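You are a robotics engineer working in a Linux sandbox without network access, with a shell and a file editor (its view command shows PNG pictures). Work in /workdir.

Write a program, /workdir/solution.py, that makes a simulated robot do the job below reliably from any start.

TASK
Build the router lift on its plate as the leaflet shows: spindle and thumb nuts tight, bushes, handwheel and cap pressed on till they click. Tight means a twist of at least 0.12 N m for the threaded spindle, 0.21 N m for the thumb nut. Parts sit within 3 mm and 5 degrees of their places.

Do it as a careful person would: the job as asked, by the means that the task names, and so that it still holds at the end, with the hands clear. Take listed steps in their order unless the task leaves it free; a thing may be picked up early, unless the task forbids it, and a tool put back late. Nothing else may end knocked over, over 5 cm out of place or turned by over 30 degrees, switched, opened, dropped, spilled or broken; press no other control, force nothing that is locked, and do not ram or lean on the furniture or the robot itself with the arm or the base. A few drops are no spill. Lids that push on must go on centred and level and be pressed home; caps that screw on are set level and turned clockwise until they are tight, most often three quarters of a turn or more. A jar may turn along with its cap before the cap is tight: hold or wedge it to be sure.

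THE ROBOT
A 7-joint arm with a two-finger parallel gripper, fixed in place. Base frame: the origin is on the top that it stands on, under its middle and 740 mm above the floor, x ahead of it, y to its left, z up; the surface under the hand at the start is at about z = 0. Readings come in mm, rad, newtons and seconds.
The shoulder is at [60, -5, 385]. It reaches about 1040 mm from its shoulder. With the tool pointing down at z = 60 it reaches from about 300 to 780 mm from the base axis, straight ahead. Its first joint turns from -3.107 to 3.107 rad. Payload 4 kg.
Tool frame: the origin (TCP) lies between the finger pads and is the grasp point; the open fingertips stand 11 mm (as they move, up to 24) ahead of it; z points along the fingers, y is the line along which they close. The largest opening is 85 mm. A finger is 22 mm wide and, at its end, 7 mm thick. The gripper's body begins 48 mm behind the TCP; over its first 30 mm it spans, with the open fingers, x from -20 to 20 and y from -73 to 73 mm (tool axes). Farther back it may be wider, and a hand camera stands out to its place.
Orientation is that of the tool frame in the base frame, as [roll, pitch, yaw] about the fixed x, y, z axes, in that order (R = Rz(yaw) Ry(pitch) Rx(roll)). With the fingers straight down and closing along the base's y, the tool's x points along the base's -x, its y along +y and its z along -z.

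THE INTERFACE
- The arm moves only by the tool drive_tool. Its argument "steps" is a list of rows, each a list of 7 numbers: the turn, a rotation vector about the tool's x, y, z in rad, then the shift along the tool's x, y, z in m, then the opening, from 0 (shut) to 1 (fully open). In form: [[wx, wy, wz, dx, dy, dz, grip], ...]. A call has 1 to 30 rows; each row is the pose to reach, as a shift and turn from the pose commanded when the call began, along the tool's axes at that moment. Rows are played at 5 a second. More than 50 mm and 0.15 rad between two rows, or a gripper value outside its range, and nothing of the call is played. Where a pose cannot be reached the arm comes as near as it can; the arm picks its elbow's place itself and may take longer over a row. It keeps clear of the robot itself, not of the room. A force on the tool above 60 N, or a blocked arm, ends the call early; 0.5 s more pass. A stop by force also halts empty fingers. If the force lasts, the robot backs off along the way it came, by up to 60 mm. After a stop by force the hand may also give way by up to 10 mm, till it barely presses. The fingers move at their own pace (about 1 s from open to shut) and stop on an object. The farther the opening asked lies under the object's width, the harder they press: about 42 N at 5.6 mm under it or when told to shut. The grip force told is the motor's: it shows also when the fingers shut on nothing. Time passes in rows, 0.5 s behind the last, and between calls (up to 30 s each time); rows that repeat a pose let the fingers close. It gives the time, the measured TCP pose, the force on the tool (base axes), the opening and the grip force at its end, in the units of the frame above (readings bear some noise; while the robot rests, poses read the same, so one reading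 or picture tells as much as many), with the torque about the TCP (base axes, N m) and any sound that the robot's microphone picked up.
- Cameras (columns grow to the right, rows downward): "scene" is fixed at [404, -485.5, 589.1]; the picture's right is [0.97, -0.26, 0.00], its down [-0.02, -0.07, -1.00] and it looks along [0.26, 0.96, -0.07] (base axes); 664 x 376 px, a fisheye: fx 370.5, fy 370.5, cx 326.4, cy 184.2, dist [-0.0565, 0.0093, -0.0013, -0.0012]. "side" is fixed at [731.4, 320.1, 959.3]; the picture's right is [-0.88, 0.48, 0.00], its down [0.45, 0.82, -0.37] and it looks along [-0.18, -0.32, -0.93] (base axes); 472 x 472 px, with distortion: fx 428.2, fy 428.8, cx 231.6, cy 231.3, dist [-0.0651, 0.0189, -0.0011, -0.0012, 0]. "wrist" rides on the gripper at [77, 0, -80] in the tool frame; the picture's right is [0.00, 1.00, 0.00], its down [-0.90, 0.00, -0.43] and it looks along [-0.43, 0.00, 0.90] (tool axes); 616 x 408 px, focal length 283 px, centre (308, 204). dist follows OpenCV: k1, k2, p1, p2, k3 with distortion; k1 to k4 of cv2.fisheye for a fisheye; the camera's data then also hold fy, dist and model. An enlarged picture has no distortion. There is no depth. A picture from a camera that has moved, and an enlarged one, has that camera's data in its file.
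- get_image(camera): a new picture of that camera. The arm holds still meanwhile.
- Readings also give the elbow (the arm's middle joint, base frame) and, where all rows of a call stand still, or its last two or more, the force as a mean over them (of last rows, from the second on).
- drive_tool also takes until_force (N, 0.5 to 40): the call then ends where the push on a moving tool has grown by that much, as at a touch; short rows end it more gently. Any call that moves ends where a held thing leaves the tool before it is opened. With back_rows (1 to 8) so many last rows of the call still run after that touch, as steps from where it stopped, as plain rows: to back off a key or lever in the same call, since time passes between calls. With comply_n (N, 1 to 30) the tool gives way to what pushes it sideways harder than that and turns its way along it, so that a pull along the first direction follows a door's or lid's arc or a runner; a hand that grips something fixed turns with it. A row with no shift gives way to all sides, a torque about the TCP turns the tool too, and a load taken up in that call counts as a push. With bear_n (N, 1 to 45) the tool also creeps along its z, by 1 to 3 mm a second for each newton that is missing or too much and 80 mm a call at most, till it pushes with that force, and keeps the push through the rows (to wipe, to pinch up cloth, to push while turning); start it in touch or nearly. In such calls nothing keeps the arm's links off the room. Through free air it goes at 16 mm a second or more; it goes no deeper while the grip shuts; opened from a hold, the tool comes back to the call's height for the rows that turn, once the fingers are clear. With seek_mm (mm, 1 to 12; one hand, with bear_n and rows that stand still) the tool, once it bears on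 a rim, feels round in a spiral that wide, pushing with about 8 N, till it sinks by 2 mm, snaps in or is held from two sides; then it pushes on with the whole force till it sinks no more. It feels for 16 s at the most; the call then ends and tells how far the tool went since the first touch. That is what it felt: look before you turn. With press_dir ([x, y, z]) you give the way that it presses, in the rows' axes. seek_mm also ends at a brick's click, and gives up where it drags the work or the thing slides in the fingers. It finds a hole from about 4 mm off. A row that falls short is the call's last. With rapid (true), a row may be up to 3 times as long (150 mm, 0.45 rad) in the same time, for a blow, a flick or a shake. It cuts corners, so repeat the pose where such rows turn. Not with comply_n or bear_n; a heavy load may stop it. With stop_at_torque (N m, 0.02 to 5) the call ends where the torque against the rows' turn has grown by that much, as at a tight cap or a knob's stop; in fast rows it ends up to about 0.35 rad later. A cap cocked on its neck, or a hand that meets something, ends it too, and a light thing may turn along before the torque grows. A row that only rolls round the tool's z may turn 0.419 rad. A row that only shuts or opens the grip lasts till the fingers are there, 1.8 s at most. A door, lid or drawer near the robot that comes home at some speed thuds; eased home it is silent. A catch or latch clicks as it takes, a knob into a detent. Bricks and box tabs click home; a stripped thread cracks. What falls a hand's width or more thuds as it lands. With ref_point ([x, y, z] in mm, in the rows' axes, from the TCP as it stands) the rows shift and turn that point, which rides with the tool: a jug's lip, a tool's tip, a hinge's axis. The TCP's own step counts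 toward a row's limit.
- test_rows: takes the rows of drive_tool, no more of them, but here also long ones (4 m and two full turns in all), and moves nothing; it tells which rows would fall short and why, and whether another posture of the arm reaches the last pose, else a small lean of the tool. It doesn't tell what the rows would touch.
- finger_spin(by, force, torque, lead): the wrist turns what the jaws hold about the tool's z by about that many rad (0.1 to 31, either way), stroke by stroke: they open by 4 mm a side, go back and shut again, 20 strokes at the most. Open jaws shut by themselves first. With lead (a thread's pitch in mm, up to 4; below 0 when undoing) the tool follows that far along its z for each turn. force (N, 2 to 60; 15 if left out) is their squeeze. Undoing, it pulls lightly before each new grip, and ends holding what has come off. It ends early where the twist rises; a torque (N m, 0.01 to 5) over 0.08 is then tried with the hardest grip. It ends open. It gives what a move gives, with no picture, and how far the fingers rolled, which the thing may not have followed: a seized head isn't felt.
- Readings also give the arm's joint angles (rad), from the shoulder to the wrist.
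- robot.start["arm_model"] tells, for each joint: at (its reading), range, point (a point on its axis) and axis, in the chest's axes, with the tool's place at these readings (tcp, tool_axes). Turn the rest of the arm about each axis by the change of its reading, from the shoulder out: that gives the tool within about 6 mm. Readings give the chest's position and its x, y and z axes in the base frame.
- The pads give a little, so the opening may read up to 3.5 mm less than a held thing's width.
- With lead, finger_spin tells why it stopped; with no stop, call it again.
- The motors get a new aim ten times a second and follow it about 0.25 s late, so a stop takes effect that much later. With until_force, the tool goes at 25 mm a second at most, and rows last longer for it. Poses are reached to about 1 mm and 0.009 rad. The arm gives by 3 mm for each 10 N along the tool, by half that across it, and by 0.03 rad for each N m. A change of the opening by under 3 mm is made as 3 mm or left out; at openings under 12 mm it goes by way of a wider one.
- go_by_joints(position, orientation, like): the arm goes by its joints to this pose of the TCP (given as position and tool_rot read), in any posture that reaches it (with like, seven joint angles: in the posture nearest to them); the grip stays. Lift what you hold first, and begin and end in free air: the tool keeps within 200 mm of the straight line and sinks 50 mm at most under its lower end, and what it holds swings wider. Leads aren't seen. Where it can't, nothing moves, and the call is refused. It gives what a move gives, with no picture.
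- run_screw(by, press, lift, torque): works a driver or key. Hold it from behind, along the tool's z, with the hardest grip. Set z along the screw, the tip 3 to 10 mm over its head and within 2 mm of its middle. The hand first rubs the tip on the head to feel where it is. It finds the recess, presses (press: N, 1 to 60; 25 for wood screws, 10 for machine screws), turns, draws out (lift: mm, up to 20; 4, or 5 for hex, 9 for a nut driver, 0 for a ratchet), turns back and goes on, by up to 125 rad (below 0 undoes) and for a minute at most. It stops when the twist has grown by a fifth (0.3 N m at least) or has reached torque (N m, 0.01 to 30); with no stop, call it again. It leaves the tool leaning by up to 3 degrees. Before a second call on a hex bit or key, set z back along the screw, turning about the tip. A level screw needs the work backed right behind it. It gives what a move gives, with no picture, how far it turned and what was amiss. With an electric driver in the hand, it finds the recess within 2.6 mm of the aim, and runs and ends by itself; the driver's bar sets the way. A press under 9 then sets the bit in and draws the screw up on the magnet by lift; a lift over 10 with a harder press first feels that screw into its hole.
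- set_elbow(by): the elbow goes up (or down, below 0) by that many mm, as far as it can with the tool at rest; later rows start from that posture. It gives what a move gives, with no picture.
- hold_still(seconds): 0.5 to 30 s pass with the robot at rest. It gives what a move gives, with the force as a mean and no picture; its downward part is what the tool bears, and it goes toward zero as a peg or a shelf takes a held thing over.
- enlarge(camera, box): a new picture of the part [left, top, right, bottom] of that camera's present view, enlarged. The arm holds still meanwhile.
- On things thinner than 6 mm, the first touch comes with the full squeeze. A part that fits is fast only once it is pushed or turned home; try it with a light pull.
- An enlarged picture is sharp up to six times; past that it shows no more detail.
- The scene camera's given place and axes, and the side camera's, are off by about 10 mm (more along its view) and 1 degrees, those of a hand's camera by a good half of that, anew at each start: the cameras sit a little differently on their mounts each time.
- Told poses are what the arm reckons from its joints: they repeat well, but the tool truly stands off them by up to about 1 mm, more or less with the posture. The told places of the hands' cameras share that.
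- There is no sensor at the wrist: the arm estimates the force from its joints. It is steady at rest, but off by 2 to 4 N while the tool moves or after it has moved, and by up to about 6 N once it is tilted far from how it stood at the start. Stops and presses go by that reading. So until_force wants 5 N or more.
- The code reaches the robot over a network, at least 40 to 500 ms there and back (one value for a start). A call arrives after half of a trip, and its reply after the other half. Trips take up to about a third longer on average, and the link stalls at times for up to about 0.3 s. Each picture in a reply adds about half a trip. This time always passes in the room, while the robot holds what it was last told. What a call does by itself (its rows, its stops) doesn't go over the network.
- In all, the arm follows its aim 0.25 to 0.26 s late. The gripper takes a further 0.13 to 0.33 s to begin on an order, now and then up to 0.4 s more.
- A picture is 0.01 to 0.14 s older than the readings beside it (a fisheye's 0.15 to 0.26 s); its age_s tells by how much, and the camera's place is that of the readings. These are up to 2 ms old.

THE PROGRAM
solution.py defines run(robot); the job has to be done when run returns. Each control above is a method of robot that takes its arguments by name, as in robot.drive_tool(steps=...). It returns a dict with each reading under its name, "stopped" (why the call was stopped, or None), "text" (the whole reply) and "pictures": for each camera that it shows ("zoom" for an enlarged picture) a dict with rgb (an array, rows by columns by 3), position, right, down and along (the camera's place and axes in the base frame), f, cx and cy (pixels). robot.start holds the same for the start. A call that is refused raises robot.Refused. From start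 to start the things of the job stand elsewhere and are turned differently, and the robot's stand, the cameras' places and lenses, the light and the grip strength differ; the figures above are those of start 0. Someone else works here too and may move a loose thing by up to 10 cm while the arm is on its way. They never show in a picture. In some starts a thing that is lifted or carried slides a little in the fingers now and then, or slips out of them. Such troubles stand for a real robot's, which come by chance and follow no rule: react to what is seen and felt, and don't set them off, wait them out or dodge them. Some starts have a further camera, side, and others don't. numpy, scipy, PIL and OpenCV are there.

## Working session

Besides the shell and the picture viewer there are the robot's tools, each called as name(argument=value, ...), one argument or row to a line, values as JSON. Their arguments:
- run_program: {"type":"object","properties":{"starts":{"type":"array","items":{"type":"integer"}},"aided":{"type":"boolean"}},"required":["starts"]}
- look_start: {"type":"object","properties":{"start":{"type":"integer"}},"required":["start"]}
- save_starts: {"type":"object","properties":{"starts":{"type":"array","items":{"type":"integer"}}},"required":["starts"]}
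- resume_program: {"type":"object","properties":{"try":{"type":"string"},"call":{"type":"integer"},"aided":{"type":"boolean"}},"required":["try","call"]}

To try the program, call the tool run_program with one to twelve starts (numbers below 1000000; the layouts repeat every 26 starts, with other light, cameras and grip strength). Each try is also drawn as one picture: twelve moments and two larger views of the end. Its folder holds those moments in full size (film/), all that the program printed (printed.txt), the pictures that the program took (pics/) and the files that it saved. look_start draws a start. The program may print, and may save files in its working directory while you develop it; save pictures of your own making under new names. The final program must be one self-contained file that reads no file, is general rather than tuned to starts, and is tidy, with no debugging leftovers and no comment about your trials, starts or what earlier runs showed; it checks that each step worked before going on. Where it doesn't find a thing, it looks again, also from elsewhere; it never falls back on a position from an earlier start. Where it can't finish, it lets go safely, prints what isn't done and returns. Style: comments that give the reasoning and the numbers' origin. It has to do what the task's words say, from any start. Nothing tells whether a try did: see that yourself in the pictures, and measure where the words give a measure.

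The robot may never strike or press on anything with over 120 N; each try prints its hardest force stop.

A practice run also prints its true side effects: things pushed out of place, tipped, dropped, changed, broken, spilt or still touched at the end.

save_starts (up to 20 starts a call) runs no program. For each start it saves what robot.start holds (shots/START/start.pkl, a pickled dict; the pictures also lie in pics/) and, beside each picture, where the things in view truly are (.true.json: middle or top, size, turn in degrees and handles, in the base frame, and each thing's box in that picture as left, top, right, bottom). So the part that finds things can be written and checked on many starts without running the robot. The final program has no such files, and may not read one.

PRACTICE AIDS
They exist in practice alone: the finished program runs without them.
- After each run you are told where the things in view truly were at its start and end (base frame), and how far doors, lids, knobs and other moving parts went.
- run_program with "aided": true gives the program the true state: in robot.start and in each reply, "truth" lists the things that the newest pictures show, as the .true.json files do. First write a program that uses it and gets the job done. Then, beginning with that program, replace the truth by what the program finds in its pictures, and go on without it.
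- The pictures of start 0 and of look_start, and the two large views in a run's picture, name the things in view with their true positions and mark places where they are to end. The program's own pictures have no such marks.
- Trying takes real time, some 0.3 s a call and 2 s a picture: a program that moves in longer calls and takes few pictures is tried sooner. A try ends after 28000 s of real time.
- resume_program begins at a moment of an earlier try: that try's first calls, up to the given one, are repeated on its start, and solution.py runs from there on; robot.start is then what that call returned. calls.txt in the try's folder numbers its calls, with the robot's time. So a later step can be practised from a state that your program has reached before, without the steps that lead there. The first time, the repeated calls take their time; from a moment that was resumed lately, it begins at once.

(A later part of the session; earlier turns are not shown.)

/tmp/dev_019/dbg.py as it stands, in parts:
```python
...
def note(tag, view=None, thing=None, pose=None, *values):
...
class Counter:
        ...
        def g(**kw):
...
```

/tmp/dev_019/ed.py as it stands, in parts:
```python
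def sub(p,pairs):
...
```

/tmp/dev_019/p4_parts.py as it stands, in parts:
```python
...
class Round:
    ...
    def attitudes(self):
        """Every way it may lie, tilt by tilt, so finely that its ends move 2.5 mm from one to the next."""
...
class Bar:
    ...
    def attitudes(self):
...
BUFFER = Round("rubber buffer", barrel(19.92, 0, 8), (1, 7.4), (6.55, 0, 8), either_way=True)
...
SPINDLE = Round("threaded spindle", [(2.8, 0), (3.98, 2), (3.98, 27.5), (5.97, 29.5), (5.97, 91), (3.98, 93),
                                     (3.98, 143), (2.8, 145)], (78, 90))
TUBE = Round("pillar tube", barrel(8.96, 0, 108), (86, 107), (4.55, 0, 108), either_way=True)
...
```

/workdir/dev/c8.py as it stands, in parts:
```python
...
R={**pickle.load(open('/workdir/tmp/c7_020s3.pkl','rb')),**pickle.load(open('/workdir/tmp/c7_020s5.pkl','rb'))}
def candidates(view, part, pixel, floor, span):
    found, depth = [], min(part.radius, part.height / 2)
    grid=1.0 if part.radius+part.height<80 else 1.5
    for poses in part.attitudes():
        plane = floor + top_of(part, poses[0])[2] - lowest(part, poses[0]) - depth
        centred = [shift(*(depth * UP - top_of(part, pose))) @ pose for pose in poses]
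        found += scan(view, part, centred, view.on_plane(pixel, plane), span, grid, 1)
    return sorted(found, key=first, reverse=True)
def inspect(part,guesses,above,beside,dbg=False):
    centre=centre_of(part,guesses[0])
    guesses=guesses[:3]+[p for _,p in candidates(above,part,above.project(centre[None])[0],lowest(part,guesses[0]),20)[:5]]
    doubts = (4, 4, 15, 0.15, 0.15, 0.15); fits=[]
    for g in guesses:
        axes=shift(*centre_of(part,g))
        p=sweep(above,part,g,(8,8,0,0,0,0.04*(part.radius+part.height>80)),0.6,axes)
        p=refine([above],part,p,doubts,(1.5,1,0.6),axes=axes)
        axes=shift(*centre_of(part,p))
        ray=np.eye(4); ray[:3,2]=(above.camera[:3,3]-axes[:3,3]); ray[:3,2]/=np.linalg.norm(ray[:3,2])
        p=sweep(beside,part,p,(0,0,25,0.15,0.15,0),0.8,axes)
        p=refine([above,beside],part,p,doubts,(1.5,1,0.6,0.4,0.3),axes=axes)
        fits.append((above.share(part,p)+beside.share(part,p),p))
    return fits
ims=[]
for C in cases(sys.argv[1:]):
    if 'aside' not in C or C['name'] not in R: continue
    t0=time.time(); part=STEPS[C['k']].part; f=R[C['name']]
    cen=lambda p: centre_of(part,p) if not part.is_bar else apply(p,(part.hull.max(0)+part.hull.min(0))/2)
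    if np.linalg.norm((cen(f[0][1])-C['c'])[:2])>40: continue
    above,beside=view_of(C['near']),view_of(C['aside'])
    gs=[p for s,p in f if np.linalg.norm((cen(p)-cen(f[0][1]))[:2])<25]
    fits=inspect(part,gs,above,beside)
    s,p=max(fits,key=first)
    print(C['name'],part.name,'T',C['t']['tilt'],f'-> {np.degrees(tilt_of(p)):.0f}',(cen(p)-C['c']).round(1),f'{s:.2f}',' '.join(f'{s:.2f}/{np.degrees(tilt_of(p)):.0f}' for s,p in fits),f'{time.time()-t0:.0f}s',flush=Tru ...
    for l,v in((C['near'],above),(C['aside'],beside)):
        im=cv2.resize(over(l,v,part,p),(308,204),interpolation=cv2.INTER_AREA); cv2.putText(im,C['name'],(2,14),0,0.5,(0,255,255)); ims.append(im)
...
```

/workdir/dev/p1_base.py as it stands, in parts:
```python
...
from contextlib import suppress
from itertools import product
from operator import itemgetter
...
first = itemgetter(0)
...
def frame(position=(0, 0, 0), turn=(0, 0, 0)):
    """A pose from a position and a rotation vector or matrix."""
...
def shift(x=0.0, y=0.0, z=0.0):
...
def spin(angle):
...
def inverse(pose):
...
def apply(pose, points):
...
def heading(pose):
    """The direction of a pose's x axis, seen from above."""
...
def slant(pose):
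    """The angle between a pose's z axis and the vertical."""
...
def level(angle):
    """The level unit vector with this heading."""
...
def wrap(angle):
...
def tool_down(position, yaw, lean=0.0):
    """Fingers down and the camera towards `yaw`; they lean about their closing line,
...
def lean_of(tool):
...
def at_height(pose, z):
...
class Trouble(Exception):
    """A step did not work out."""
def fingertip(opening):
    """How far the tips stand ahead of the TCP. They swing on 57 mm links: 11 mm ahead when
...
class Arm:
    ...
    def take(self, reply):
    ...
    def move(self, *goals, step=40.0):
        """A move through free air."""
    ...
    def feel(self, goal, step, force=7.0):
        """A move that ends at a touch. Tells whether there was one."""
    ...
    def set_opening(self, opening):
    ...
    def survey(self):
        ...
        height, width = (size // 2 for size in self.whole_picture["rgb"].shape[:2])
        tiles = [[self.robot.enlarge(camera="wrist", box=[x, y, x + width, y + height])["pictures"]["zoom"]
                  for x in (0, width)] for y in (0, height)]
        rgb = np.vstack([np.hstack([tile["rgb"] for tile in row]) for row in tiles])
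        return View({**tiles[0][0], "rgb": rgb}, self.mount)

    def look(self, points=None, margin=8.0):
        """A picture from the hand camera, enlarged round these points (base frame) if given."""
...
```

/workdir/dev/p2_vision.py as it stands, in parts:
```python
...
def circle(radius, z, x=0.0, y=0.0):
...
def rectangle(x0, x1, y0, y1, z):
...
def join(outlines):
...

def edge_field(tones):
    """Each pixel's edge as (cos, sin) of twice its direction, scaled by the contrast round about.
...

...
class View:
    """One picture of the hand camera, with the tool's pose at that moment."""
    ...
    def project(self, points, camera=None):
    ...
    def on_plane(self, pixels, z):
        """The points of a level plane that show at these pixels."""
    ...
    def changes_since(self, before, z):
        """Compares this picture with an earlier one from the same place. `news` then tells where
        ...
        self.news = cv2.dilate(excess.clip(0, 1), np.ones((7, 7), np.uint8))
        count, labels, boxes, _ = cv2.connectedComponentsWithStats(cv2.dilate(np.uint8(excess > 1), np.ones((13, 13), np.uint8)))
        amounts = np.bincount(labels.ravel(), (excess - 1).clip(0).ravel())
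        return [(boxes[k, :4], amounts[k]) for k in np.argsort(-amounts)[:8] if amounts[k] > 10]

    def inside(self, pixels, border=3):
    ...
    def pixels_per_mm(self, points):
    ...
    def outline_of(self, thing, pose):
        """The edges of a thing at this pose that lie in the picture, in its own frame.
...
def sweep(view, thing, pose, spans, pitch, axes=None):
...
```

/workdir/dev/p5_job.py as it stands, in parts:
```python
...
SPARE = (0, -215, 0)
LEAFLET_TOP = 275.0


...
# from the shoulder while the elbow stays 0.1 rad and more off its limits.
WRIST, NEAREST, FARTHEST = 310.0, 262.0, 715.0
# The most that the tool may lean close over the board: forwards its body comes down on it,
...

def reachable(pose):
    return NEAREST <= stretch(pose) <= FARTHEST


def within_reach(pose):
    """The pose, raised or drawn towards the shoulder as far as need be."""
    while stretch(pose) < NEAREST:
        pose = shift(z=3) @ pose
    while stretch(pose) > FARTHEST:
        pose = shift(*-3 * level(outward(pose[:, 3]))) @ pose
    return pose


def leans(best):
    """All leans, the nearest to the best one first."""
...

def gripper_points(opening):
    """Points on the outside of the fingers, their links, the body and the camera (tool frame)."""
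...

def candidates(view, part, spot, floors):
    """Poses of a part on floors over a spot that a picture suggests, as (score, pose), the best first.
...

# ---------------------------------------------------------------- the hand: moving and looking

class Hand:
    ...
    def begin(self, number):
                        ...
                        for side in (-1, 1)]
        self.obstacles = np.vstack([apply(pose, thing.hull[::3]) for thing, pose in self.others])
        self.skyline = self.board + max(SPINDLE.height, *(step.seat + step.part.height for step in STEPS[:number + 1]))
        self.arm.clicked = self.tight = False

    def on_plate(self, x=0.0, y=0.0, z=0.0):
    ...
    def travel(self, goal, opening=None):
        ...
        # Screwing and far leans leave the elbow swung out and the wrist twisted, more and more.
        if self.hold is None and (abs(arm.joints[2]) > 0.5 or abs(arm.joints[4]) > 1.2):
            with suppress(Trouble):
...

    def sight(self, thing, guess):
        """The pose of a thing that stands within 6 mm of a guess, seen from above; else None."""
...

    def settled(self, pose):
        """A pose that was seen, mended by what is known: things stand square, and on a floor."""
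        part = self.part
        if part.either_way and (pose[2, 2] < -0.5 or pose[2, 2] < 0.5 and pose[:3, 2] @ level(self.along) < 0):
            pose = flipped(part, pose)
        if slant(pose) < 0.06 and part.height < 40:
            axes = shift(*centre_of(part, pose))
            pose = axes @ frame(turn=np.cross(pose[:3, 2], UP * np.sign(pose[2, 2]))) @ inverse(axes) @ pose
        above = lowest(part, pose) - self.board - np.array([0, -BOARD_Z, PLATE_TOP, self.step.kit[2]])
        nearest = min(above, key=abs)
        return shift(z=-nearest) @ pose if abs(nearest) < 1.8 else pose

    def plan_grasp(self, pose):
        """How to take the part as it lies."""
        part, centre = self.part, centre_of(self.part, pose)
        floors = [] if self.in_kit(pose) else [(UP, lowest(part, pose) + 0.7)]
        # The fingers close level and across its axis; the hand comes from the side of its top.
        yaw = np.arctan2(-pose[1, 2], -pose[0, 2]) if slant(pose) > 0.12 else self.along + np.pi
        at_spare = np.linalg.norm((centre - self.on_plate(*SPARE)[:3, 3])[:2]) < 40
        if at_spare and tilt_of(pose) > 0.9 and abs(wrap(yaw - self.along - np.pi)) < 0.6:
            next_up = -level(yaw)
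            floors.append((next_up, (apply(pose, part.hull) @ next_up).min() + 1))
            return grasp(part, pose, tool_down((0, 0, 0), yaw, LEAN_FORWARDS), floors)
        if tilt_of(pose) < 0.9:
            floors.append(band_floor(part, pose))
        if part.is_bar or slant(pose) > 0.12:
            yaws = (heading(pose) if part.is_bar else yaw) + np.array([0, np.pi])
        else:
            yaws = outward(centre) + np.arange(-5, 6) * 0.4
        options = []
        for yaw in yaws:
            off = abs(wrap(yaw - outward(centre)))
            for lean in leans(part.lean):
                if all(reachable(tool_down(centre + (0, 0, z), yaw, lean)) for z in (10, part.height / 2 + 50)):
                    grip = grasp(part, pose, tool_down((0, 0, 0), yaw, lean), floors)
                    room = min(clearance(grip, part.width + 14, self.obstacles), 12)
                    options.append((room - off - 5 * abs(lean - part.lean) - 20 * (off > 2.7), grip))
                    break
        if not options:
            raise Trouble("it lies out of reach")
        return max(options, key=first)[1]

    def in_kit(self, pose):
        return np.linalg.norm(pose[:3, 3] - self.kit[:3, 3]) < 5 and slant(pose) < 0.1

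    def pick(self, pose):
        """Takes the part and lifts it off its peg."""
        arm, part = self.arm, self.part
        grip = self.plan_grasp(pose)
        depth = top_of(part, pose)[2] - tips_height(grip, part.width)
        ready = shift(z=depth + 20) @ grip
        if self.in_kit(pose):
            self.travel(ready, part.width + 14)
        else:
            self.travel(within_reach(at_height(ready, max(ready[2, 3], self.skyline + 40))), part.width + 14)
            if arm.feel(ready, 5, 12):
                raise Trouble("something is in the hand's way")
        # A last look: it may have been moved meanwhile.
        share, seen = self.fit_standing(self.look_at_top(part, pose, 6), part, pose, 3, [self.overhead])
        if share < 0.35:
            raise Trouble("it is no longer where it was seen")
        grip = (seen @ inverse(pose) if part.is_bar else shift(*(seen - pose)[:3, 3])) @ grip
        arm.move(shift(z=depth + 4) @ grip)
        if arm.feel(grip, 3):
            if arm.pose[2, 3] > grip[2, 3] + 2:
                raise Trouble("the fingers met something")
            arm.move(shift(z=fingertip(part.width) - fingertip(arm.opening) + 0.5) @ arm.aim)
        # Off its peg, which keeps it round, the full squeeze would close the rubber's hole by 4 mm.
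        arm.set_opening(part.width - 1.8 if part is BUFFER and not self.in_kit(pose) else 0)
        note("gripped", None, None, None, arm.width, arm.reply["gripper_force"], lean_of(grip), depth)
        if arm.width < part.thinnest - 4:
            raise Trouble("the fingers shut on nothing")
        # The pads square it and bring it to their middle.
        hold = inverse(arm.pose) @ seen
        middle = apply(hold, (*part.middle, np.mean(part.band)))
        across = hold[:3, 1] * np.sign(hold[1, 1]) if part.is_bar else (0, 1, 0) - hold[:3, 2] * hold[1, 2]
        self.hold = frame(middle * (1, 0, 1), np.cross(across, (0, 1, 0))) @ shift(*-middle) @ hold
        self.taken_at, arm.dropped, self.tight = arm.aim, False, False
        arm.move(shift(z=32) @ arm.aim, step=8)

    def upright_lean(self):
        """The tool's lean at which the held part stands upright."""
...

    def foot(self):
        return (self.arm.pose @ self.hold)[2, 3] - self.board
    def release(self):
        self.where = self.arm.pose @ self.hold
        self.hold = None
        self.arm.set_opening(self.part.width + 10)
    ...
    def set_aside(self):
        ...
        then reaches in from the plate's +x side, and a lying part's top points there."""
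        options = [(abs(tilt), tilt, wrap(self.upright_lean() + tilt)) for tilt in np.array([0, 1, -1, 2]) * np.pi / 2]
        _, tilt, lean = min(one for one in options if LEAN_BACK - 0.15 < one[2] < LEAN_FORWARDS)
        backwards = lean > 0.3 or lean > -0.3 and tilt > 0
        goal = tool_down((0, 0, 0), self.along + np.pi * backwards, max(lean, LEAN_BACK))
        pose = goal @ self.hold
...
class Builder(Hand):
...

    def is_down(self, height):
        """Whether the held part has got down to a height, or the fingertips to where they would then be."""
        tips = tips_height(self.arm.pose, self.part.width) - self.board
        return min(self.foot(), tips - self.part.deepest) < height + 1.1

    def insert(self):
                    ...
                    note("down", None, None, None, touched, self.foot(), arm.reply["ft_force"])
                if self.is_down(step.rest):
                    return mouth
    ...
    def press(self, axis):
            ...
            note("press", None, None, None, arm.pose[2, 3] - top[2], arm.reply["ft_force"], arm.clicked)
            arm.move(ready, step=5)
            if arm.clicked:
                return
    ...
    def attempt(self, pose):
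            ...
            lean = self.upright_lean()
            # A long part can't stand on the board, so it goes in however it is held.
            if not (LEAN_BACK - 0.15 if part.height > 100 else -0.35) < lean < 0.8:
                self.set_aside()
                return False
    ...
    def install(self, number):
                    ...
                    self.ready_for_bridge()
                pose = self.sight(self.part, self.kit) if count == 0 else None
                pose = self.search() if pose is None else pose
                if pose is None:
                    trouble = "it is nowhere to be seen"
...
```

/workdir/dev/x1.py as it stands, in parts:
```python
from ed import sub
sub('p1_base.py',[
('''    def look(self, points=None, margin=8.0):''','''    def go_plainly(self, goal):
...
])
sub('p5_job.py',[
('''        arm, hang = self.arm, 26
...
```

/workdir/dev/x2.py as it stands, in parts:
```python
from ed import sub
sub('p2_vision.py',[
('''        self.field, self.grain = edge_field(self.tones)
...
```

```bash
cd /workdir/dev; cat > x3.py <<'E'
from ed import sub
s=open('p5_job.py').read()
def cut(a,b,new):
    global s
    i=s.index(a); j=s.index(b,i); s=s[:i]+new+s[j:]
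cut('def candidates(view','# ---------------------------------------------------------------- the hand: moving','''def candidates(view, part, pixel, floor, span):
    """Poses of a part on a floor, within `span` of what shows at a pixel, as (score, pose), the best first."""
    found, depth = [], min(part.radius, part.height / 2)
    for poses in part.attitudes():
        plane = floor + top_of(part, poses[0])[2] - lowest(part, poses[0]) - depth
        centred = [shift(*(depth * UP - top_of(part, pose))) @ pose for pose in poses]
        found += scan(view, part, centred, view.on_plane(pixel, plane), span, 1.5 if is_long(part) else 1.0, 2)
    return sorted(found, key=first, reverse=True)


def is_long(part):
    return part.radius + part.height > 80


def upright_lean(hold):
    """The tool's lean at which a part stands upright that has this pose in the tool's frame."""
    return np.arctan2(hold[0, 2], -hold[2, 2])


def goes_in(part, lean):
    """Whether a part can be put in at this lean. Low on the lift, leaning back brings the camera
    down on it; but a long part is held high up, and can't be stood on the board to be taken anew."""
    return (LEAN_BACK - 0.15 if part.height > 100 else -0.35) < lean < 0.8


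def setting_down(upright):
    """How a part that stands upright at this lean is best set on the board: its tilt there, in
    whole quarter turns, and the tool's lean. From 0.15 rad off it drops into that attitude by itself."""
    tilt = next(tilt for tilt in np.array([0, 1, -1, 2]) * np.pi / 2
                if LEAN_BACK - 0.15 < wrap(upright + tilt) <= LEAN_FORWARDS)
    return tilt, max(wrap(upright + tilt), LEAN_BACK)


''')
cut('def reachable(pose)','def within_reach','''def reachable(pose):
    """Whether the arm gets there with its elbow up, and the wrist bent by less than its 2.04 rad."""
    wrist, length = apply(pose, (0, 0, -WRIST)), stretch(pose)
    if not NEAREST <= length <= FARTHEST:
        return False
    rise = (np.arcsin((wrist - SHOULDER)[2] / length)
            - np.arccos((length ** 2 + FOREARM ** 2 - UPPER_ARM ** 2) / (2 * length * FOREARM)))
    return (np.cos(rise) * level(outward(wrist)) + np.sin(rise) * UP) @ pose[:3, 2] > np.cos(1.95)


''')
cut('def leans(best)','def gripper_points','''def leans(best, step=0.05):
    """All leans, the nearest to the best one first."""
    return sorted(np.arange(LEAN_FORWARDS, LEAN_BACK, -step), key=lambda lean: abs(lean - best))


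''')
cut('    def sight(self, thing, guess):','    def settled(self','''    def sight(self, thing, guess, least=0.45):
        """The pose of a thing that stands within 6 mm of a guess, seen from above; else None."""
        self.go_above(apply(guess, (0, 0, thing.height)))
        self.overhead = self.look_at_top(thing, guess, 9)
        share, pose = self.fit_standing(self.overhead, thing, guess, 6)
        return pose if share > least else None

    def sightings(self, count):
        """The ways to find the part in a step's round, the quickest first. Each yields a pose or None."""
        part = self.part
        # A part that slips as it is lifted mostly falls back on its peg, but it may be cocked, so
        # it has to match well. Every third round skips this, lest a false match repeat itself.
        if count % 3 != 2:
            yield self.sight(part, self.kit, 0.7 if count else 0.45)
            if not self.in_kit(self.where) and tilt_of(self.where) < 0.05:
                yield self.sight(part, self.where, 0.7)
        view = self.survey()
        yield self.search(view, view.changes_since(self.before, self.board), 0.6)
        yield self.sight(part, self.kit)
        # It was moved before this step, or is hidden from here. With no change to go by, both looks
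        # must match well: straight edges alone make a lying rod match by 1.25.
        for x in (0, -220, 220):
            view = self.survey(x)
            spots = [self.kit @ shift(a, b) for a, b in product((-55, 55), repeat=2)]
            spots += [self.on_plate(a, -30) for a in (-100, 0, 100)]
            yield self.search(view, [(*(view.project(spot[:3, 3]) - 65), 130, 130) for spot in spots], 1.3)

    def floor_under(self, point):
        x, y, _ = apply(inverse(self.plate), point)
        return self.board - BOARD_Z * (not (abs(x) < 390 and -245 < y < 80))

    def scan_box(self, view, box):
        """Likely poses of the part in a box of a survey: on the table or board, or on any level of the lift."""
        pixel = np.add(box[:2], np.divide(box[2:], 2))
        spot = view.on_plane(pixel, self.board)
        x, y, _ = apply(inverse(self.plate), spot)
        if y > LEAFLET_FOOT or not 170 < np.linalg.norm((spot - SHOULDER)[:2]) < 900:
            return []
        floors = [self.floor_under(spot)]
        if abs(x) < 160 and -100 < y < 60:
            floors += list(self.board + np.arange(PLATE_TOP + 10, self.lift_top + 15, 30))
        span = min(max(box[2:]) / 2 / view.pixels_per_mm([spot]), 70)
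        return [found for floor in floors for found in candidates(view, self.part, pixel, floor, span)]

    def search(self, view, boxes, least):
        """The part's pose, if it lies in one of these boxes of a survey; else None. Up to three
        places are looked at closely, and the shares of the two looks must add up to `least`."""
        found = sorted((one for box in boxes for one in self.scan_box(view, box)), key=first, reverse=True)
        note("search", view, self.part, found[0][1] if found else None, len(boxes), [score for score, _ in found[:3]])
        guesses, best = [pose for score, pose in found if score > 15 and not self.is_other(pose)], (least, None, None)
        for _ in range(3):
            if not guesses or best[0] > least + 0.5:
                break
            pixels = view.project([centre_of(self.part, guess) for guess in guesses])
            near = np.linalg.norm(pixels - pixels[0], axis=1) < 25
            with suppress(Trouble):
                fit = self.inspect(list(compress(guesses, near))[:3])
                best = best if self.is_other(fit[1]) else max(best, fit, key=first)
            guesses = list(compress(guesses, ~near))
        _, pose, self.overhead = best
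        return None if pose is None else self.settled(pose)

    def is_other(self, pose):
        """Whether something else is known to be where the part seems to be, such as its twin."""
        return any(np.linalg.norm(top_of(thing, its) - top_of(self.part, pose)) < 5
                   or thing is self.part and np.linalg.norm((its - pose)[:2, 3]) < 10 for thing, its in self.others)

    def inspect(self, guesses):
        """Two close looks at a place where the part may lie: (their shares, its pose, the look from above)."""
        arm, part, guess = self.arm, self.part, guesses[0]
        centre = centre_of(part, guess)
        self.go_above(centre)
        above = arm.look(apply(guess, part.hull), 20)
        guesses += [pose for _, pose in candidates(above, part, above.project(centre), lowest(part, guess), 20)[:6]]
        # The second look is from the side on which the lift doesn't hide it.
        away = centre - self.on_plate(0, 60)[:3, 3]
        self.go_beside(centre, max(outward(centre) + np.array([-1.4, 1.4]), key=lambda yaw: level(yaw) @ away))
        beside = arm.look(np.vstack([apply(shift(z=z) @ guess, part.hull) for z in (-15, 15)]), 12)
        doubts, fits = (4, 4, 15, 0.15, 0.15, 0.15), []
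        for pose in guesses:
            axes = shift(*centre_of(part, pose))
            pose = sweep(above, part, pose, (8, 8, 0, 0, 0, 0.04 * is_long(part)), 0.6, axes)
            pose = refine([above], part, pose, doubts, (1.5, 1, 0.6), axes=axes)
            axes = shift(*centre_of(part, pose))
            pose = sweep(beside, part, pose, (0, 0, 25, 0.15, 0.15, 0), 0.8, axes)
            pose = refine([above, beside], part, pose, doubts, (1.5, 1, 0.6, 0.4, 0.3), axes=axes)
            shares = np.array([view.share(part, pose) for view in (above, beside)])
            # Of two attitudes that match alike, the one that explains more edges is right.
            sizes = [np.sqrt(len(view.outline_of(part, pose).points)) for view in (above, beside)]
            fits.append(((shares - 0.2) @ sizes, shares.sum(), pose))
        _, shares, pose = max(fits, key=first)
        note("above", above, part, pose, [fit[1] for fit in fits])
        note("beside", beside, part, pose, shares, apply(inverse(self.plate), centre_of(part, pose)), tilt_of(pose))
        return shares, pose, above

''')
cut('    def settled(self','    def in_kit','''    def settled(self, pose):
        """A pose that was seen, mended by what is known: things stand square, and on a floor."""
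        part = self.part
        if part.either_way and pose[2, 2] < 0:
            pose = flipped(part, pose)
        if slant(pose) < 0.06 and part.height < 40:
            axes = shift(*centre_of(part, pose))
            pose = axes @ frame(turn=np.cross(pose[:3, 2], UP * np.sign(pose[2, 2]))) @ inverse(axes) @ pose
        floors = np.array([self.floor_under(pose[:3, 3]), self.board + PLATE_TOP, self.kit[2, 3]])
        above = lowest(part, pose) - floors
        off = above[0] if above[0] < 0 else min(above, key=abs)
        return shift(z=-off) @ pose if off < 1.8 and (off > -1.8 or above[0] < 0) else pose

    def grasps(self, pose):
        """Ways to take the part as it lies, as (worth, the tool's pose, the part's)."""
        part, centre, upright = self.part, centre_of(self.part, pose), tilt_of(pose) < 0.12
        # The fingers close level and across its axis.
        if part.is_bar or slant(pose) > 0.12:
            yaws = (heading(pose) if part.is_bar else np.arctan2(pose[1, 2], pose[0, 2])) + np.array([0, np.pi])
        else:
            yaws = outward(centre) + np.arange(-5, 6) * 0.4
        for yaw in yaws:
            usable = [lean for lean in leans(part.lean, 0.05 if upright else 0.15)
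                      if all(reachable(tool_down(centre + z * UP, yaw, lean)) for z in (10, part.height / 2 + 50))]
            for lean in usable[:1] if upright or part.is_bar else usable:
                tool = tool_down((0, 0, 0), yaw, lean)
                standing = upright_lean(inverse(tool) @ pose)
                tilt, next_lean = setting_down(standing)
                # The tips must stay above its floor both now and when it is set down again.
                next_up = tool[:3, :3] @ tool_down((0, 0, 0), yaw, next_lean)[2, :3]
                floors = [(next_up, (apply(pose, part.hull) @ next_up).min() + 0.7) if tilt else band_floor(part, pose)]
                grip = grasp(part, pose, tool, floors + [(UP, lowest(part, pose) + 0.7)] * (not self.in_kit(pose)))
                room = min(clearance(grip, part.width + 14, self.obstacles), 12)
                turn = abs(wrap(yaw - outward(centre)))
                rounds = 0 if goes_in(part, standing) else 1 + abs(tilt) / (np.pi / 2)
                failed = any(abs(grip - other)[:3, 3].max() < 8 and abs(grip - other)[:3, :3].max() < 0.25
                             for other in self.failed)
                yield (room - turn - 5 * min(abs(standing - part.lean), 1) - 6 * rounds
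                       - 20 * sum((turn > 2.7, room < 2, failed))), grip, pose

''')
cut('    def pick(self','        # The pads square it','''    def pick(self, pose):
        """Takes the part and lifts it off its peg."""
        arm, part = self.arm, self.part
        options = list(self.grasps(pose))
        if part.either_way and slant(pose) > 1.2:
            options += self.grasps(flipped(part, pose))
        if not options:
            raise Trouble("it lies out of reach")
        _, grip, pose = max(options, key=first)
        self.failed.append(grip)
        depth = top_of(part, pose)[2] - tips_height(grip, part.width)
        ready = shift(z=depth + 20) @ grip
        if self.in_kit(pose):
            self.travel(ready, part.width + 14)
        else:
            self.travel(within_reach(at_height(ready, max(ready[2, 3], self.skyline + 40))), part.width + 14)
            if arm.feel(ready, 5, 12):
                raise Trouble("something is in the hand's way")
        # A last look: it may have been moved meanwhile.
        share, seen = self.fit_standing(self.look_at_top(part, pose, 6), part, pose, 3, [self.overhead])
        if share < 0.25:
            raise Trouble("it is no longer where it was seen")
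        grip = (seen @ inverse(pose) if part.is_bar else shift(*(seen - pose)[:3, 3])) @ grip
        arm.move(shift(z=depth + 4) @ grip)
        if arm.feel(grip, 3):
            # The height of a part that lies askew is less sure, so there the touch tells the floor.
            if arm.pose[2, 3] > grip[2, 3] + (2 if slant(pose) < 0.12 else min(depth - 3, 6)):
                raise Trouble("the fingers met something")
            arm.move(shift(z=fingertip(part.width) - fingertip(arm.opening) + 0.5) @ arm.aim)
        # Off its peg, which keeps it round, the full squeeze would close the rubber's hole by 4 mm.
        arm.set_opening(part.width - 1.8 if part is BUFFER and not self.in_kit(pose) else 0)
        note("gripped", None, None, None, arm.width, arm.reply["gripper_force"], lean_of(grip), depth, heading(grip) - self.along)
        if arm.width < part.thinnest - 4:
            raise Trouble("the fingers shut on nothing")
        self.failed.pop()
''')
cut('    def upright_lean(self):','    def foot(self)','')
s=s.replace('self.upright_lean()','upright_lean(self.hold)')
cut('        options = [(abs(tilt), tilt','        backwards =','        tilt, lean = setting_down(upright_lean(self.hold))\n')
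s=s.replace('self.along + np.pi * backwards, max(lean, LEAN_BACK))','self.along + np.pi * backwards, lean)')
open('p5_job.py','w').write(s)
sub('p5_job.py',[
('WRIST, NEAREST, FARTHEST = 310.0, 262.0, 715.0','WRIST, UPPER_ARM, FOREARM, NEAREST, FARTHEST = 310.0, 421.0, 314.0, 262.0, 715.0'),
('LEAFLET_TOP = 275.0\n','''LEAFLET_FOOT, LEAFLET_TOP = 165.0, 275.0
# What stands up from the board besides the parts: the plate, the strips round it, the rods' holder and the pegs.
FITTINGS = join([rectangle(-125, 125, -100, 35, PLATE_TOP), rectangle(-140, 140, -115, 50, 8), rectangle(170, 335, 25, 55, 25)]
                + [circle(6, 30 if step.part is TUBE else 15, *step.kit[:2]) for step in STEPS if not step.part.is_bar]).points[::3]
'''),
('''        self.obstacles = np.vstack([apply(pose, thing.hull[::3]) for thing, pose in self.others])
        self.skyline = self.board + max(SPINDLE.height, *(step.seat + step.part.height for step in STEPS[:number + 1]))
        self.arm.clicked = self.tight = False
''','''        self.obstacles = np.vstack([apply(pose, thing.hull[::3]) for thing, pose in self.others] + [apply(self.plate, FITTINGS)])
        self.lift_top = max(step.seat + step.part.height for step in STEPS[:number + 1])
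        self.skyline = self.board + max(SPINDLE.height, self.lift_top)
        self.arm.clicked = self.tight = False
        self.failed = []          # grasps that did not get hold of it
        self.before = self.survey()
'''),
('abs(arm.joints[2]) > 0.5','abs(arm.joints[2]) > 0.7'),
('''        self.where = self.arm.pose @ self.hold
''','''        self.where = self.kit if self.arm.dropped else self.arm.pose @ self.hold
'''),
('''    def is_down(self, height):
        """Whether the held part has got down to a height, or the fingertips to where they would then be."""
''','''    def is_down(self):
        """Whether the held part has got to its rest, or the fingertips to where they would then be."""
'''),
('''        return min(self.foot(), tips - self.part.deepest) < height + 1.1
''','''        return min(self.foot(), tips - self.part.deepest) < self.step.rest + min(3, 0.6 * (self.step.mouth - self.step.rest))
'''),
('self.is_down(step.rest)','self.is_down()'),
('''            arm.move(ready, step=5)
            if arm.clicked:''','''            with suppress(Trouble):      # leaving the part may be told as a loss of it
                arm.move(ready, step=5)
            if arm.clicked:'''),
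('''            # A long part can't stand on the board, so it goes in however it is held.
            if not (LEAN_BACK - 0.15 if part.height > 100 else -0.35) < lean < 0.8:
''','''            if not goes_in(part, lean):
'''),
('''                pose = self.sight(self.part, self.kit) if count == 0 else None
                pose = self.search() if pose is None else pose
''','''                pose = next((pose for pose in self.sightings(count) if pose is not None), None)
'''),
])
sub('p1_base.py',[('from itertools import product','from itertools import compress, product'),
('''        tiles = [[self.robot.enlarge(camera="wrist", box=[x, y, x + width, y + height])["pictures"]["zoom"]
                  for x in (0, width)] for y in (0, height)]
        rgb = np.vstack([np.hstack([tile["rgb"] for tile in row]) for row in tiles])
        return View({**tiles[0][0], "rgb": rgb}, self.mount)
''','''        tiles = [self.robot.enlarge(camera="wrist", box=[x, y, x + width, y + height])["pictures"]["zoom"]
                 for y in (0, height) for x in (0, width)]
        upper, lower = (stitched(left["rgb"], right["rgb"], 1) for left, right in (tiles[:2], tiles[2:]))
        return View({**tiles[0], "rgb": stitched(upper, lower, 0)}, self.mount)
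''')])
sub('p2_vision.py',[('def edge_field(tones):','''def stitched(one, other, axis):
    """Two pictures side by side, the second's exposure matched to the first's along the seam."""
    gain = np.median((one.take(-1, axis) + 1.0) / (other.take(0, axis) + 1.0), axis=0)
    return np.concatenate([one, (other * gain).clip(0, 255).astype(np.uint8)], axis)


def edge_field(tones):'''),
('''        return [(boxes[k, :4], amounts[k]) for k in np.argsort(-amounts)[:8] if amounts[k] > 10]
''','''        return [boxes[k, :4] for k in np.argsort(-amounts)[:6] if amounts[k] > 300]
'''),('count, labels, boxes, _ = cv2','_, labels, boxes, _ = cv2')])
E
python3 x3.py; cat > g8.py <<'E'
exec(open('ol.py').read())
import time
class A: clicked=False
class H(Builder):
    def survey(self,x=0): return None
for org in ((470,-53),(541,18),(506,-88)):
    b=H(A(),frame((*org,20),(0,0,np.radians(135)))); out=[]
    for k in range(20):
        b.begin(k); w,g,p=max(b.grasps(b.kit),key=first); out.append(f"{k}:{w:.0f}/{np.degrees(wrap(heading(g)-outward(g[:,3]))):.0f}/{lean_of(g):.2f}/{clearance(g,b.part.width+14,b.obstacles):.0f}")
    print(' '.join(out))
for k,xy,tilt,az in ((18,(265,-160),0.9,1),(18,(265,-160),0.9,4),(1,(150,-120),1.57,0.3),(9,(0,-215),1.57,0),(16,(200,-60),np.pi,0),(16,(0,-215),np.pi,0),(7,(0,-215),1.57,0),(8,(0,140),1.57,0),(19,(0,100),np.pi,0),(3,(-230,-93),0.3,2)):
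    t=time.time(); b.begin(k); p=b.on_plate(*xy)@spin(az)@frame(turn=(0,tilt,0)); p=shift(z=b.floor_under(p[:3,3])-lowest(b.part,p))@p
    o=sorted(b.grasps(p),key=first,reverse=True)
    print(b.part.name,xy,tilt,[f"{w:.0f} yaw{np.degrees(wrap(heading(g)-b.along)):.0f} lean{lean_of(g):.2f} u{upright_lean(inverse(g)@p):.2f} room{clearance(g,b.part.width+14,b.obstacles):.0f}" for w,g,p in o[:3]],round(time.time()-t))
E
python3 g8.py
```

```text
0:5/0/-0.00/5 1:12/0/-0.05/32 2:11/0/-0.15/30 3:7/0/-0.00/7 4:5/0/0.10/5 5:12/-20/0.15/103 6:12/0/0.05/36 7:11/0/0.25/110 8:11/-0/-0.20/59 9:12/0/-0.00/29 10:12/0/-0.00/101 11:11/-51/-0.00/18 12:5/0/-0.00/5 13:6/0/-0.00/6 14:6/0/-0.00/6 15:7/0/-0.00/7 16:6/0/-0.00/6 17:5/0/-0.00/5 18:12/0/-0.00/120 19:5/0/-0.00/5
0:5/0/-0.00/5 1:12/0/-0.00/32 2:12/0/-0.00/28 3:5/0/0.10/5 4:1/0/0.30/2 5:12/-28/0.15/103 6:11/0/0.25/33 7:10/0/0.45/111 8:12/-0/-0.00/62 9:12/0/-0.00/28 10:12/0/-0.00/101 11:11/-57/-0.00/18 12:5/0/0.05/5 13:6/0/-0.00/6 14:6/0/-0.00/6 15:6/0/-0.00/6 16:6/0/-0.00/6 17:5/-23/-0.00/6 18:12/0/-0.00/121 19:5/0/-0.00/5
0:5/0/-0.00/5 1:12/0/-0.00/34 2:11/0/-0.10/33 3:6/0/0.05/6 4:2/0/0.25/3 5:12/-19/0.15/103 6:11/0/0.20/36 7:10/0/0.40/113 8:11/0/-0.15/63 9:12/0/-0.00/30 10:12/0/-0.00/99 11:11/-47/-0.00/18 12:6/0/-0.00/6 13:6/0/-0.00/6 14:6/0/-0.00/6 15:7/0/-0.00/7 16:5/0/-0.00/5 17:5/23/-0.00/6 18:12/0/-0.00/116 19:5/0/-0.00/5
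handwheel (265, -160) 0.9 ['4 yaw-123 lean0.50 u-0.40 room74', '3 yaw-123 lean0.35 u-0.55 room72', '2 yaw-123 lean0.20 u-0.70 room71'] 0
handwheel (265, -160) 0.9 ['10 yaw-131 lean-0.55 u0.35 room113', '9 yaw-131 lean-0.40 u0.50 room113', '8 yaw-131 lean-0.25 u0.65 room114'] 0
guide rod (150, -120) 1.57 ['-16 yaw-163 lean0.05 u-1.52 room2', '-23 yaw-163 lean0.95 u-0.62 room1', '-25 yaw-163 lean0.80 u-0.77 room0'] 0
pillar tube (0, -215) 1.57 ['8 yaw-180 lean0.95 u-0.62 room26', '7 yaw-180 lean0.80 u-0.77 room26', '-6 yaw180 lean0.65 u-0.92 room26'] 0
thumb nut (200, -60) 3.141592653589793 ['-10 yaw126 lean0.80 u-2.34 room9', '-11 yaw-97 lean-0.10 u3.04 room13', '-12 yaw-97 lean0.05 u-3.09 room12'] 2
thumb nut (0, -215) 3.141592653589793 ['-5 yaw-129 lean0.80 u-2.34 room25', '-5 yaw-129 lean0.95 u-2.19 room22', '-5 yaw-152 lean0.80 u-2.34 room55'] 2
bush (0, -215) 1.57 ['2 yaw-180 lean0.95 u-0.62 room17', '1 yaw-180 lean0.80 u-0.77 room23', '-6 yaw180 lean0.65 u-0.92 room23'] 0
threaded spindle (0, 140) 1.57 ['-5 yaw180 lean0.05 u-1.52 room69', '-5 yaw180 lean-0.10 u-1.67 room69', '-5 yaw180 lean0.20 u-1.37 room69'] 0
hub cap (0, 100) 3.141592653589793 ['-6 yaw-112 lean0.80 u-2.34 room28', '-6 yaw-112 lean0.95 u-2.19 room30', '-6 yaw-89 lean0.80 u-2.34 room37'] 2
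rubber buffer (-230, -93) 0.3 ['1 yaw115 lean-0.55 u-0.25 room4', '1 yaw-65 lean0.65 u0.35 room4', '0 yaw-65 lean0.50 u0.20 room3'] 0
```

```bash
cd /workdir/dev; ls -la; wc -l p*.py; cat mk.sh; cat dbg.py; cat t10.py
```

```text
total 324
drwxr-xr-x 3 agent agent  4096 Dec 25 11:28 .
drwxr-xr-x 9 agent agent  4096 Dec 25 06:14 ..
-rw-r--r-- 1 agent agent  1706 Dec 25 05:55 c0.py
-rw-r--r-- 1 agent agent  1781 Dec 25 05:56 c1.py
-rw-r--r-- 1 agent agent   667 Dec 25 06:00 c2.py
-rw-r--r-- 1 agent agent  1797 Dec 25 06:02 c3.py
-rw-r--r-- 1 agent agent   434 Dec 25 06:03 c4.py
-rw-r--r-- 1 agent agent   679 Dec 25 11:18 c5.py
-rw-r--r-- 1 agent agent   749 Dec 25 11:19 c6.py
-rw-r--r-- 1 agent agent  2637 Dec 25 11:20 c7.py
-rw-r--r-- 1 agent agent  2578 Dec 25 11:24 c8.py
-rw-r--r-- 1 agent agent  2530 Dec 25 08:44 dbg.py
-rw-r--r-- 1 agent agent   846 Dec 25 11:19 ds.py
-rw-r--r-- 1 agent agent  1398 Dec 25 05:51 e1.py
-rw-r--r-- 1 agent agent  1949 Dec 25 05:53 e2.py
-rw-r--r-- 1 agent agent  2174 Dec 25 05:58 e3.py
-rw-r--r-- 1 agent agent   167 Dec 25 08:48 ed.py
-rw-r--r-- 1 agent agent  2562 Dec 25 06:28 g1.py
-rw-r--r-- 1 agent agent   403 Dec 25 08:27 g2.py
-rw-r--r-- 1 agent agent   872 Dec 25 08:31 g3.py
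-rw-r--r-- 1 agent agent   343 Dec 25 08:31 g4.py
-rw-r--r-- 1 agent agent   661 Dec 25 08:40 g5.py
-rw-r--r-- 1 agent agent   672 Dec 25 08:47 g6.py
-rw-r--r-- 1 agent agent   633 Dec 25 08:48 g7.py
-rw-r--r-- 1 agent agent  1127 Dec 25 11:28 g8.py
-rw-r--r-- 1 agent agent   962 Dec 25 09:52 h1.py
-rwxr-xr-x 1 agent agent   276 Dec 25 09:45 lg.sh
-rw-r--r-- 1 agent agent  2209 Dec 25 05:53 lib0.py
-rw-r--r-- 1 agent agent   184 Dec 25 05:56 m0.npy
-rwxr-xr-x 1 agent agent   116 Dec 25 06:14 mk.sh
-rw-r--r-- 1 agent agent   658 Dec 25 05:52 mont.py
-rw-r--r-- 1 agent agent  3190 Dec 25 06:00 off.py
-rw-r--r-- 1 agent agent  1117 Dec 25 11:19 ol.py
drwxr-xr-x 2 agent agent  4096 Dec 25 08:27 old1
-rw-r--r-- 1 agent agent  8776 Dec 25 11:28 p1_base.py
-rw-r--r-- 1 agent agent 15564 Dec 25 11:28 p2_vision.py
-rw-r--r-- 1 agent agent  4212 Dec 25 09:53 p3_plate.py
-rw-r--r-- 1 agent agent  6564 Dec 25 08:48 p4_parts.py
-rw-r--r-- 1 agent agent 14975 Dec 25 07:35 p5_job.old
-rw-r--r-- 1 agent agent 39414 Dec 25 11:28 p5_job.py
-rw-r--r-- 1 agent agent   361 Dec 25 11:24 par.sh
-rw-r--r-- 1 agent agent   852 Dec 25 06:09 r1.py
-rw-r--r-- 1 agent agent   321 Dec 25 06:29 s1.py
-rw-r--r-- 1 agent agent  1126 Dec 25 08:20 show.py
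-rw-r--r-- 1 agent agent  1628 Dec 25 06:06 t1.py
-rw-r--r-- 1 agent agent  3815 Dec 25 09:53 t10.py
-rw-r--r-- 1 agent agent  1852 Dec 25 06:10 t2.py
-rw-r--r-- 1 agent agent   688 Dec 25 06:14 t3.py
-rw-r--r-- 1 agent agent  1941 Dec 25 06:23 t4.py
-rw-r--r-- 1 agent agent  1143 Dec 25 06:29 t5.py
-rw-r--r-- 1 agent agent  1320 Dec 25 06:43 t6.py
-rw-r--r-- 1 agent agent  1397 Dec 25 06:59 t7.py
-rw-r--r-- 1 agent agent   883 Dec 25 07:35 t8.py
-rw-r--r-- 1 agent agent  1470 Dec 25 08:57 t9.py
-rw-r--r-- 1 agent agent  4606 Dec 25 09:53 x1.py
-rw-r--r-- 1 agent agent  3603 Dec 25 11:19 x2.py
-rw-r--r-- 1 agent agent 18129 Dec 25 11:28 x3.py
  213 p1_base.py
  303 p2_vision.py
   79 p3_plate.py
  116 p4_parts.py
  717 p5_job.py
 1428 total
#!/bin/bash
cd /workdir/dev; cat p[0-9]_*.py dbg.py $1 > ../solution.py; python3 -m py_compile ../solution.py; date


import pickle, time
np.set_printoptions(suppress=True, precision=3, linewidth=200)
LOG = []
CALLS = [0]
LOGF = None
def say(*a):
    global LOGF
    if LOGF is None: LOGF = open('log.txt', 'w')
    print(*a, file=LOGF, flush=True)
def note(tag, view=None, thing=None, pose=None, *values):
    k = len(LOG)
    say(f"[{k}] c{CALLS[0]} {tag}", *[np.round(v, 3) if not isinstance(v, (str, bool, np.bool_, type(None))) else v for v in values])
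    item = dict(tag=tag, values=values, pose=pose)
    if view is not None:
        item.update(jpg=cv2.imencode('.jpg', view.rgb, [cv2.IMWRITE_JPEG_QUALITY, 97, cv2.IMWRITE_JPEG_SAMPLING_FACTOR, cv2.IMWRITE_JPEG_SAMPLING_FACTOR_444])[1], tool=view.tool, camera=view.camera, focal=view.focal, centre=view.centre,
                    px=None if pose is None else view.project(apply(pose, view.outline_of(thing, pose).points)))
    LOG.append(item)
def dump():
    pickle.dump(LOG, open('log.pkl', 'wb'))
def INJECT(b): return np.zeros(2)
class Counter:
    def __init__(s, robot, n=0): s._r = robot; s.n = n; s.start = robot.start; s.Refused = robot.Refused
    def __getattr__(s, name):
        f = getattr(s._r, name)
        def g(**kw):
            s.n += 1; CALLS[0] = s.n; r = f(**kw)
            t = r.get('text', '')
            for ln in t.split('\n'):
                if ln and ln.split(':')[0] not in ('time_s','position','tool_rot','ft_force','torque','grip_width','gripper_force','joint angles','elbow','chest position','chest axes',"joints allow a turn about the tool's z of",'taken','mean force','truth') and 'times; it has' not in ln and 'mean force' not in ln and "on the row's line" not in ln:
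                    say(f'   <{s.n} {name}> {ln}', r.get('joint angles', ''))
            return r
        return g
def setup(robot, state=None):
    arm = Arm(robot)
    if state is None:
        arm.move(at_height(arm.pose, 430))
        plate = calibrate(arm, find_plate(arm))
    else:
        plate, arm.mount = map(np.array, state); arm.opening = arm.width
    say('STATE', (plate.round(6).tolist(), arm.mount.round(6).tolist()), 'call', robot.n)
    return arm, Builder(arm, plate)
def steps(robot, arm, b, ks):
    t0=time.time()
    try:
        for k in ks:
            say('STEP',k,STEPS[k].part.name,'call',robot.n,'t',arm.reply['time_s'],'real',round(time.time()-t0))
            b.install(k)
        arm.move(at_height(arm.aim,330)); note('end',arm.look())
        print('DONE')
    except Trouble as e: print('FAILED',k,STEPS[k].part.name,e)
    finally: dump()
import os
START=int(os.getcwd().split('start')[-1].split('_')[0]) if 'start' in os.getcwd() else -1
KS={0:0,1:0,2:0,3:3,4:6,5:6,6:9,8:12,9:12,10:16}
def truth(robot,view_fn):
    return robot.last_truth
def run(robot):
    robot=Counter(robot)
    arm,b=setup(robot)
    K=KS[START]; rng=np.random.default_rng(START+100)
    try:
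        for k in range(K):
            say('STEP',k,STEPS[k].part.name,'call',robot.n); b.install(k)
        order=list(rng.permutation(range(K,20)))
        before=b.survey(); note('survey',before)
        for k in order:
            say('DROP',k,STEPS[k].part.name,'call',robot.n)
            b.begin(K); step=STEPS[k]; b.step,b.part=step,step.part; b.kit=b.where=b.on_plate(*step.kit)
            b.obstacles=np.vstack([apply(b.on_plate(*s.kit),s.part.hull[::3]) for j,s in enumerate(STEPS) if j>=K and j!=k])
            try:
                pose=b.sight(b.part,b.kit)
                if pose is None: say('not in kit'); continue
                b.pick(pose)
                u=rng.random()
                if u<0.25:
                    arm.move(shift(*rng.normal(0,1.0,2),0)@arm.aim); arm.set_opening(b.part.width+14)
                else:
                    mouth=b.on_plate(step.x,0,max(step.mouth,0))
                    back = 0 if b.part.is_bar else b.part.radius + step.guide.mouth_radius + 3
                    got=[]; mv=arm.move; arm.move=lambda *g,step=40: got.append(arm.rows(g,step))
                    b.travel(b.tool_for(shift(*(20 * UP - back * level(b.work_yaw()))) @ mouth)); arm.move=mv
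                    rows=got[-1]; n=int(rng.integers(1,len(rows)-2))
                    pre=max(0,n-10)
                    if pre: arm.play(rows[:pre])
                    st=[inverse(arm.aim)@p for p in rows[pre:n+3]]
                    R=[[*turn_of(s).tolist(),*(s[:3,3]/1000).tolist(),0.0 if i+pre<n else (b.part.width+14)/85] for i,s in enumerate(st)]
                    arm.call('drive_tool',steps=R); arm.opening=b.part.width+14
                    arm.set_opening(b.part.width+14)
                b.hold=None
                say('dropped at',apply(inverse(b.plate),arm.pose[:3,3]).round(0),round(u,2))
            except Trouble as e:
                say('TROUBLE',e); b.hold=None; arm.set_opening(b.part.width+14)
            robot.hold_still(seconds=2)
            after=b.survey(); T=robot.get_image(camera='wrist')['truth']
            note('after',after,None,None,k,None); LOG[-1].update(k=int(k),truth=T,K=K)
            old=getattr(b,'T',None) or robot.start['truth']
            mine=[t for t in T if t['name'].endswith(b.part.name) or b.part.name in t['name']]
            pos=lambda t: np.array(t['centre'],float)
            known=getattr(b,'known',[])
            homes=[apply(b.on_plate(*s.kit),(*s.part.middle,s.part.height/2)) for j,s in enumerate(STEPS) if s.part is b.part and j!=k and j>=K]+[apply(b.on_plate(s.x,0,s.seat),(0,0,s.part.height/2)) for j,s in enumerate(STEPS[:K]) if s.part is b.part]+known
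            mine=[t for t in mine if all(np.linalg.norm(pos(t)-h)>6 for h in homes)]
            say('truth',mine)
            if mine:
                c=pos(mine[0]); b.known=known+[c]; r=np.hypot(b.part.radius,b.part.height/2)
                note('zoom',arm.look(c[None],r+30),None,None,k,c)
                try:
                    if 200<np.linalg.norm(c[:2])<850 and c[2]>-50:
                        b.go_above(c); note('near',arm.look(c[None],r+12),None,None,k,c)
                        away = c - b.on_plate(0, 60)[:3, 3]
                        b.go_beside(c, max(outward(c) + np.array([-1.4, 1.4]), key=lambda yaw: level(yaw) @ away)); note('aside',arm.look(c[None],r+15),None,None,k,c)
                except Trouble as e: say('TROUBLE',e)
        print('DONE')
    except Trouble as e: print('FAILED',e)
    finally: dump()
```

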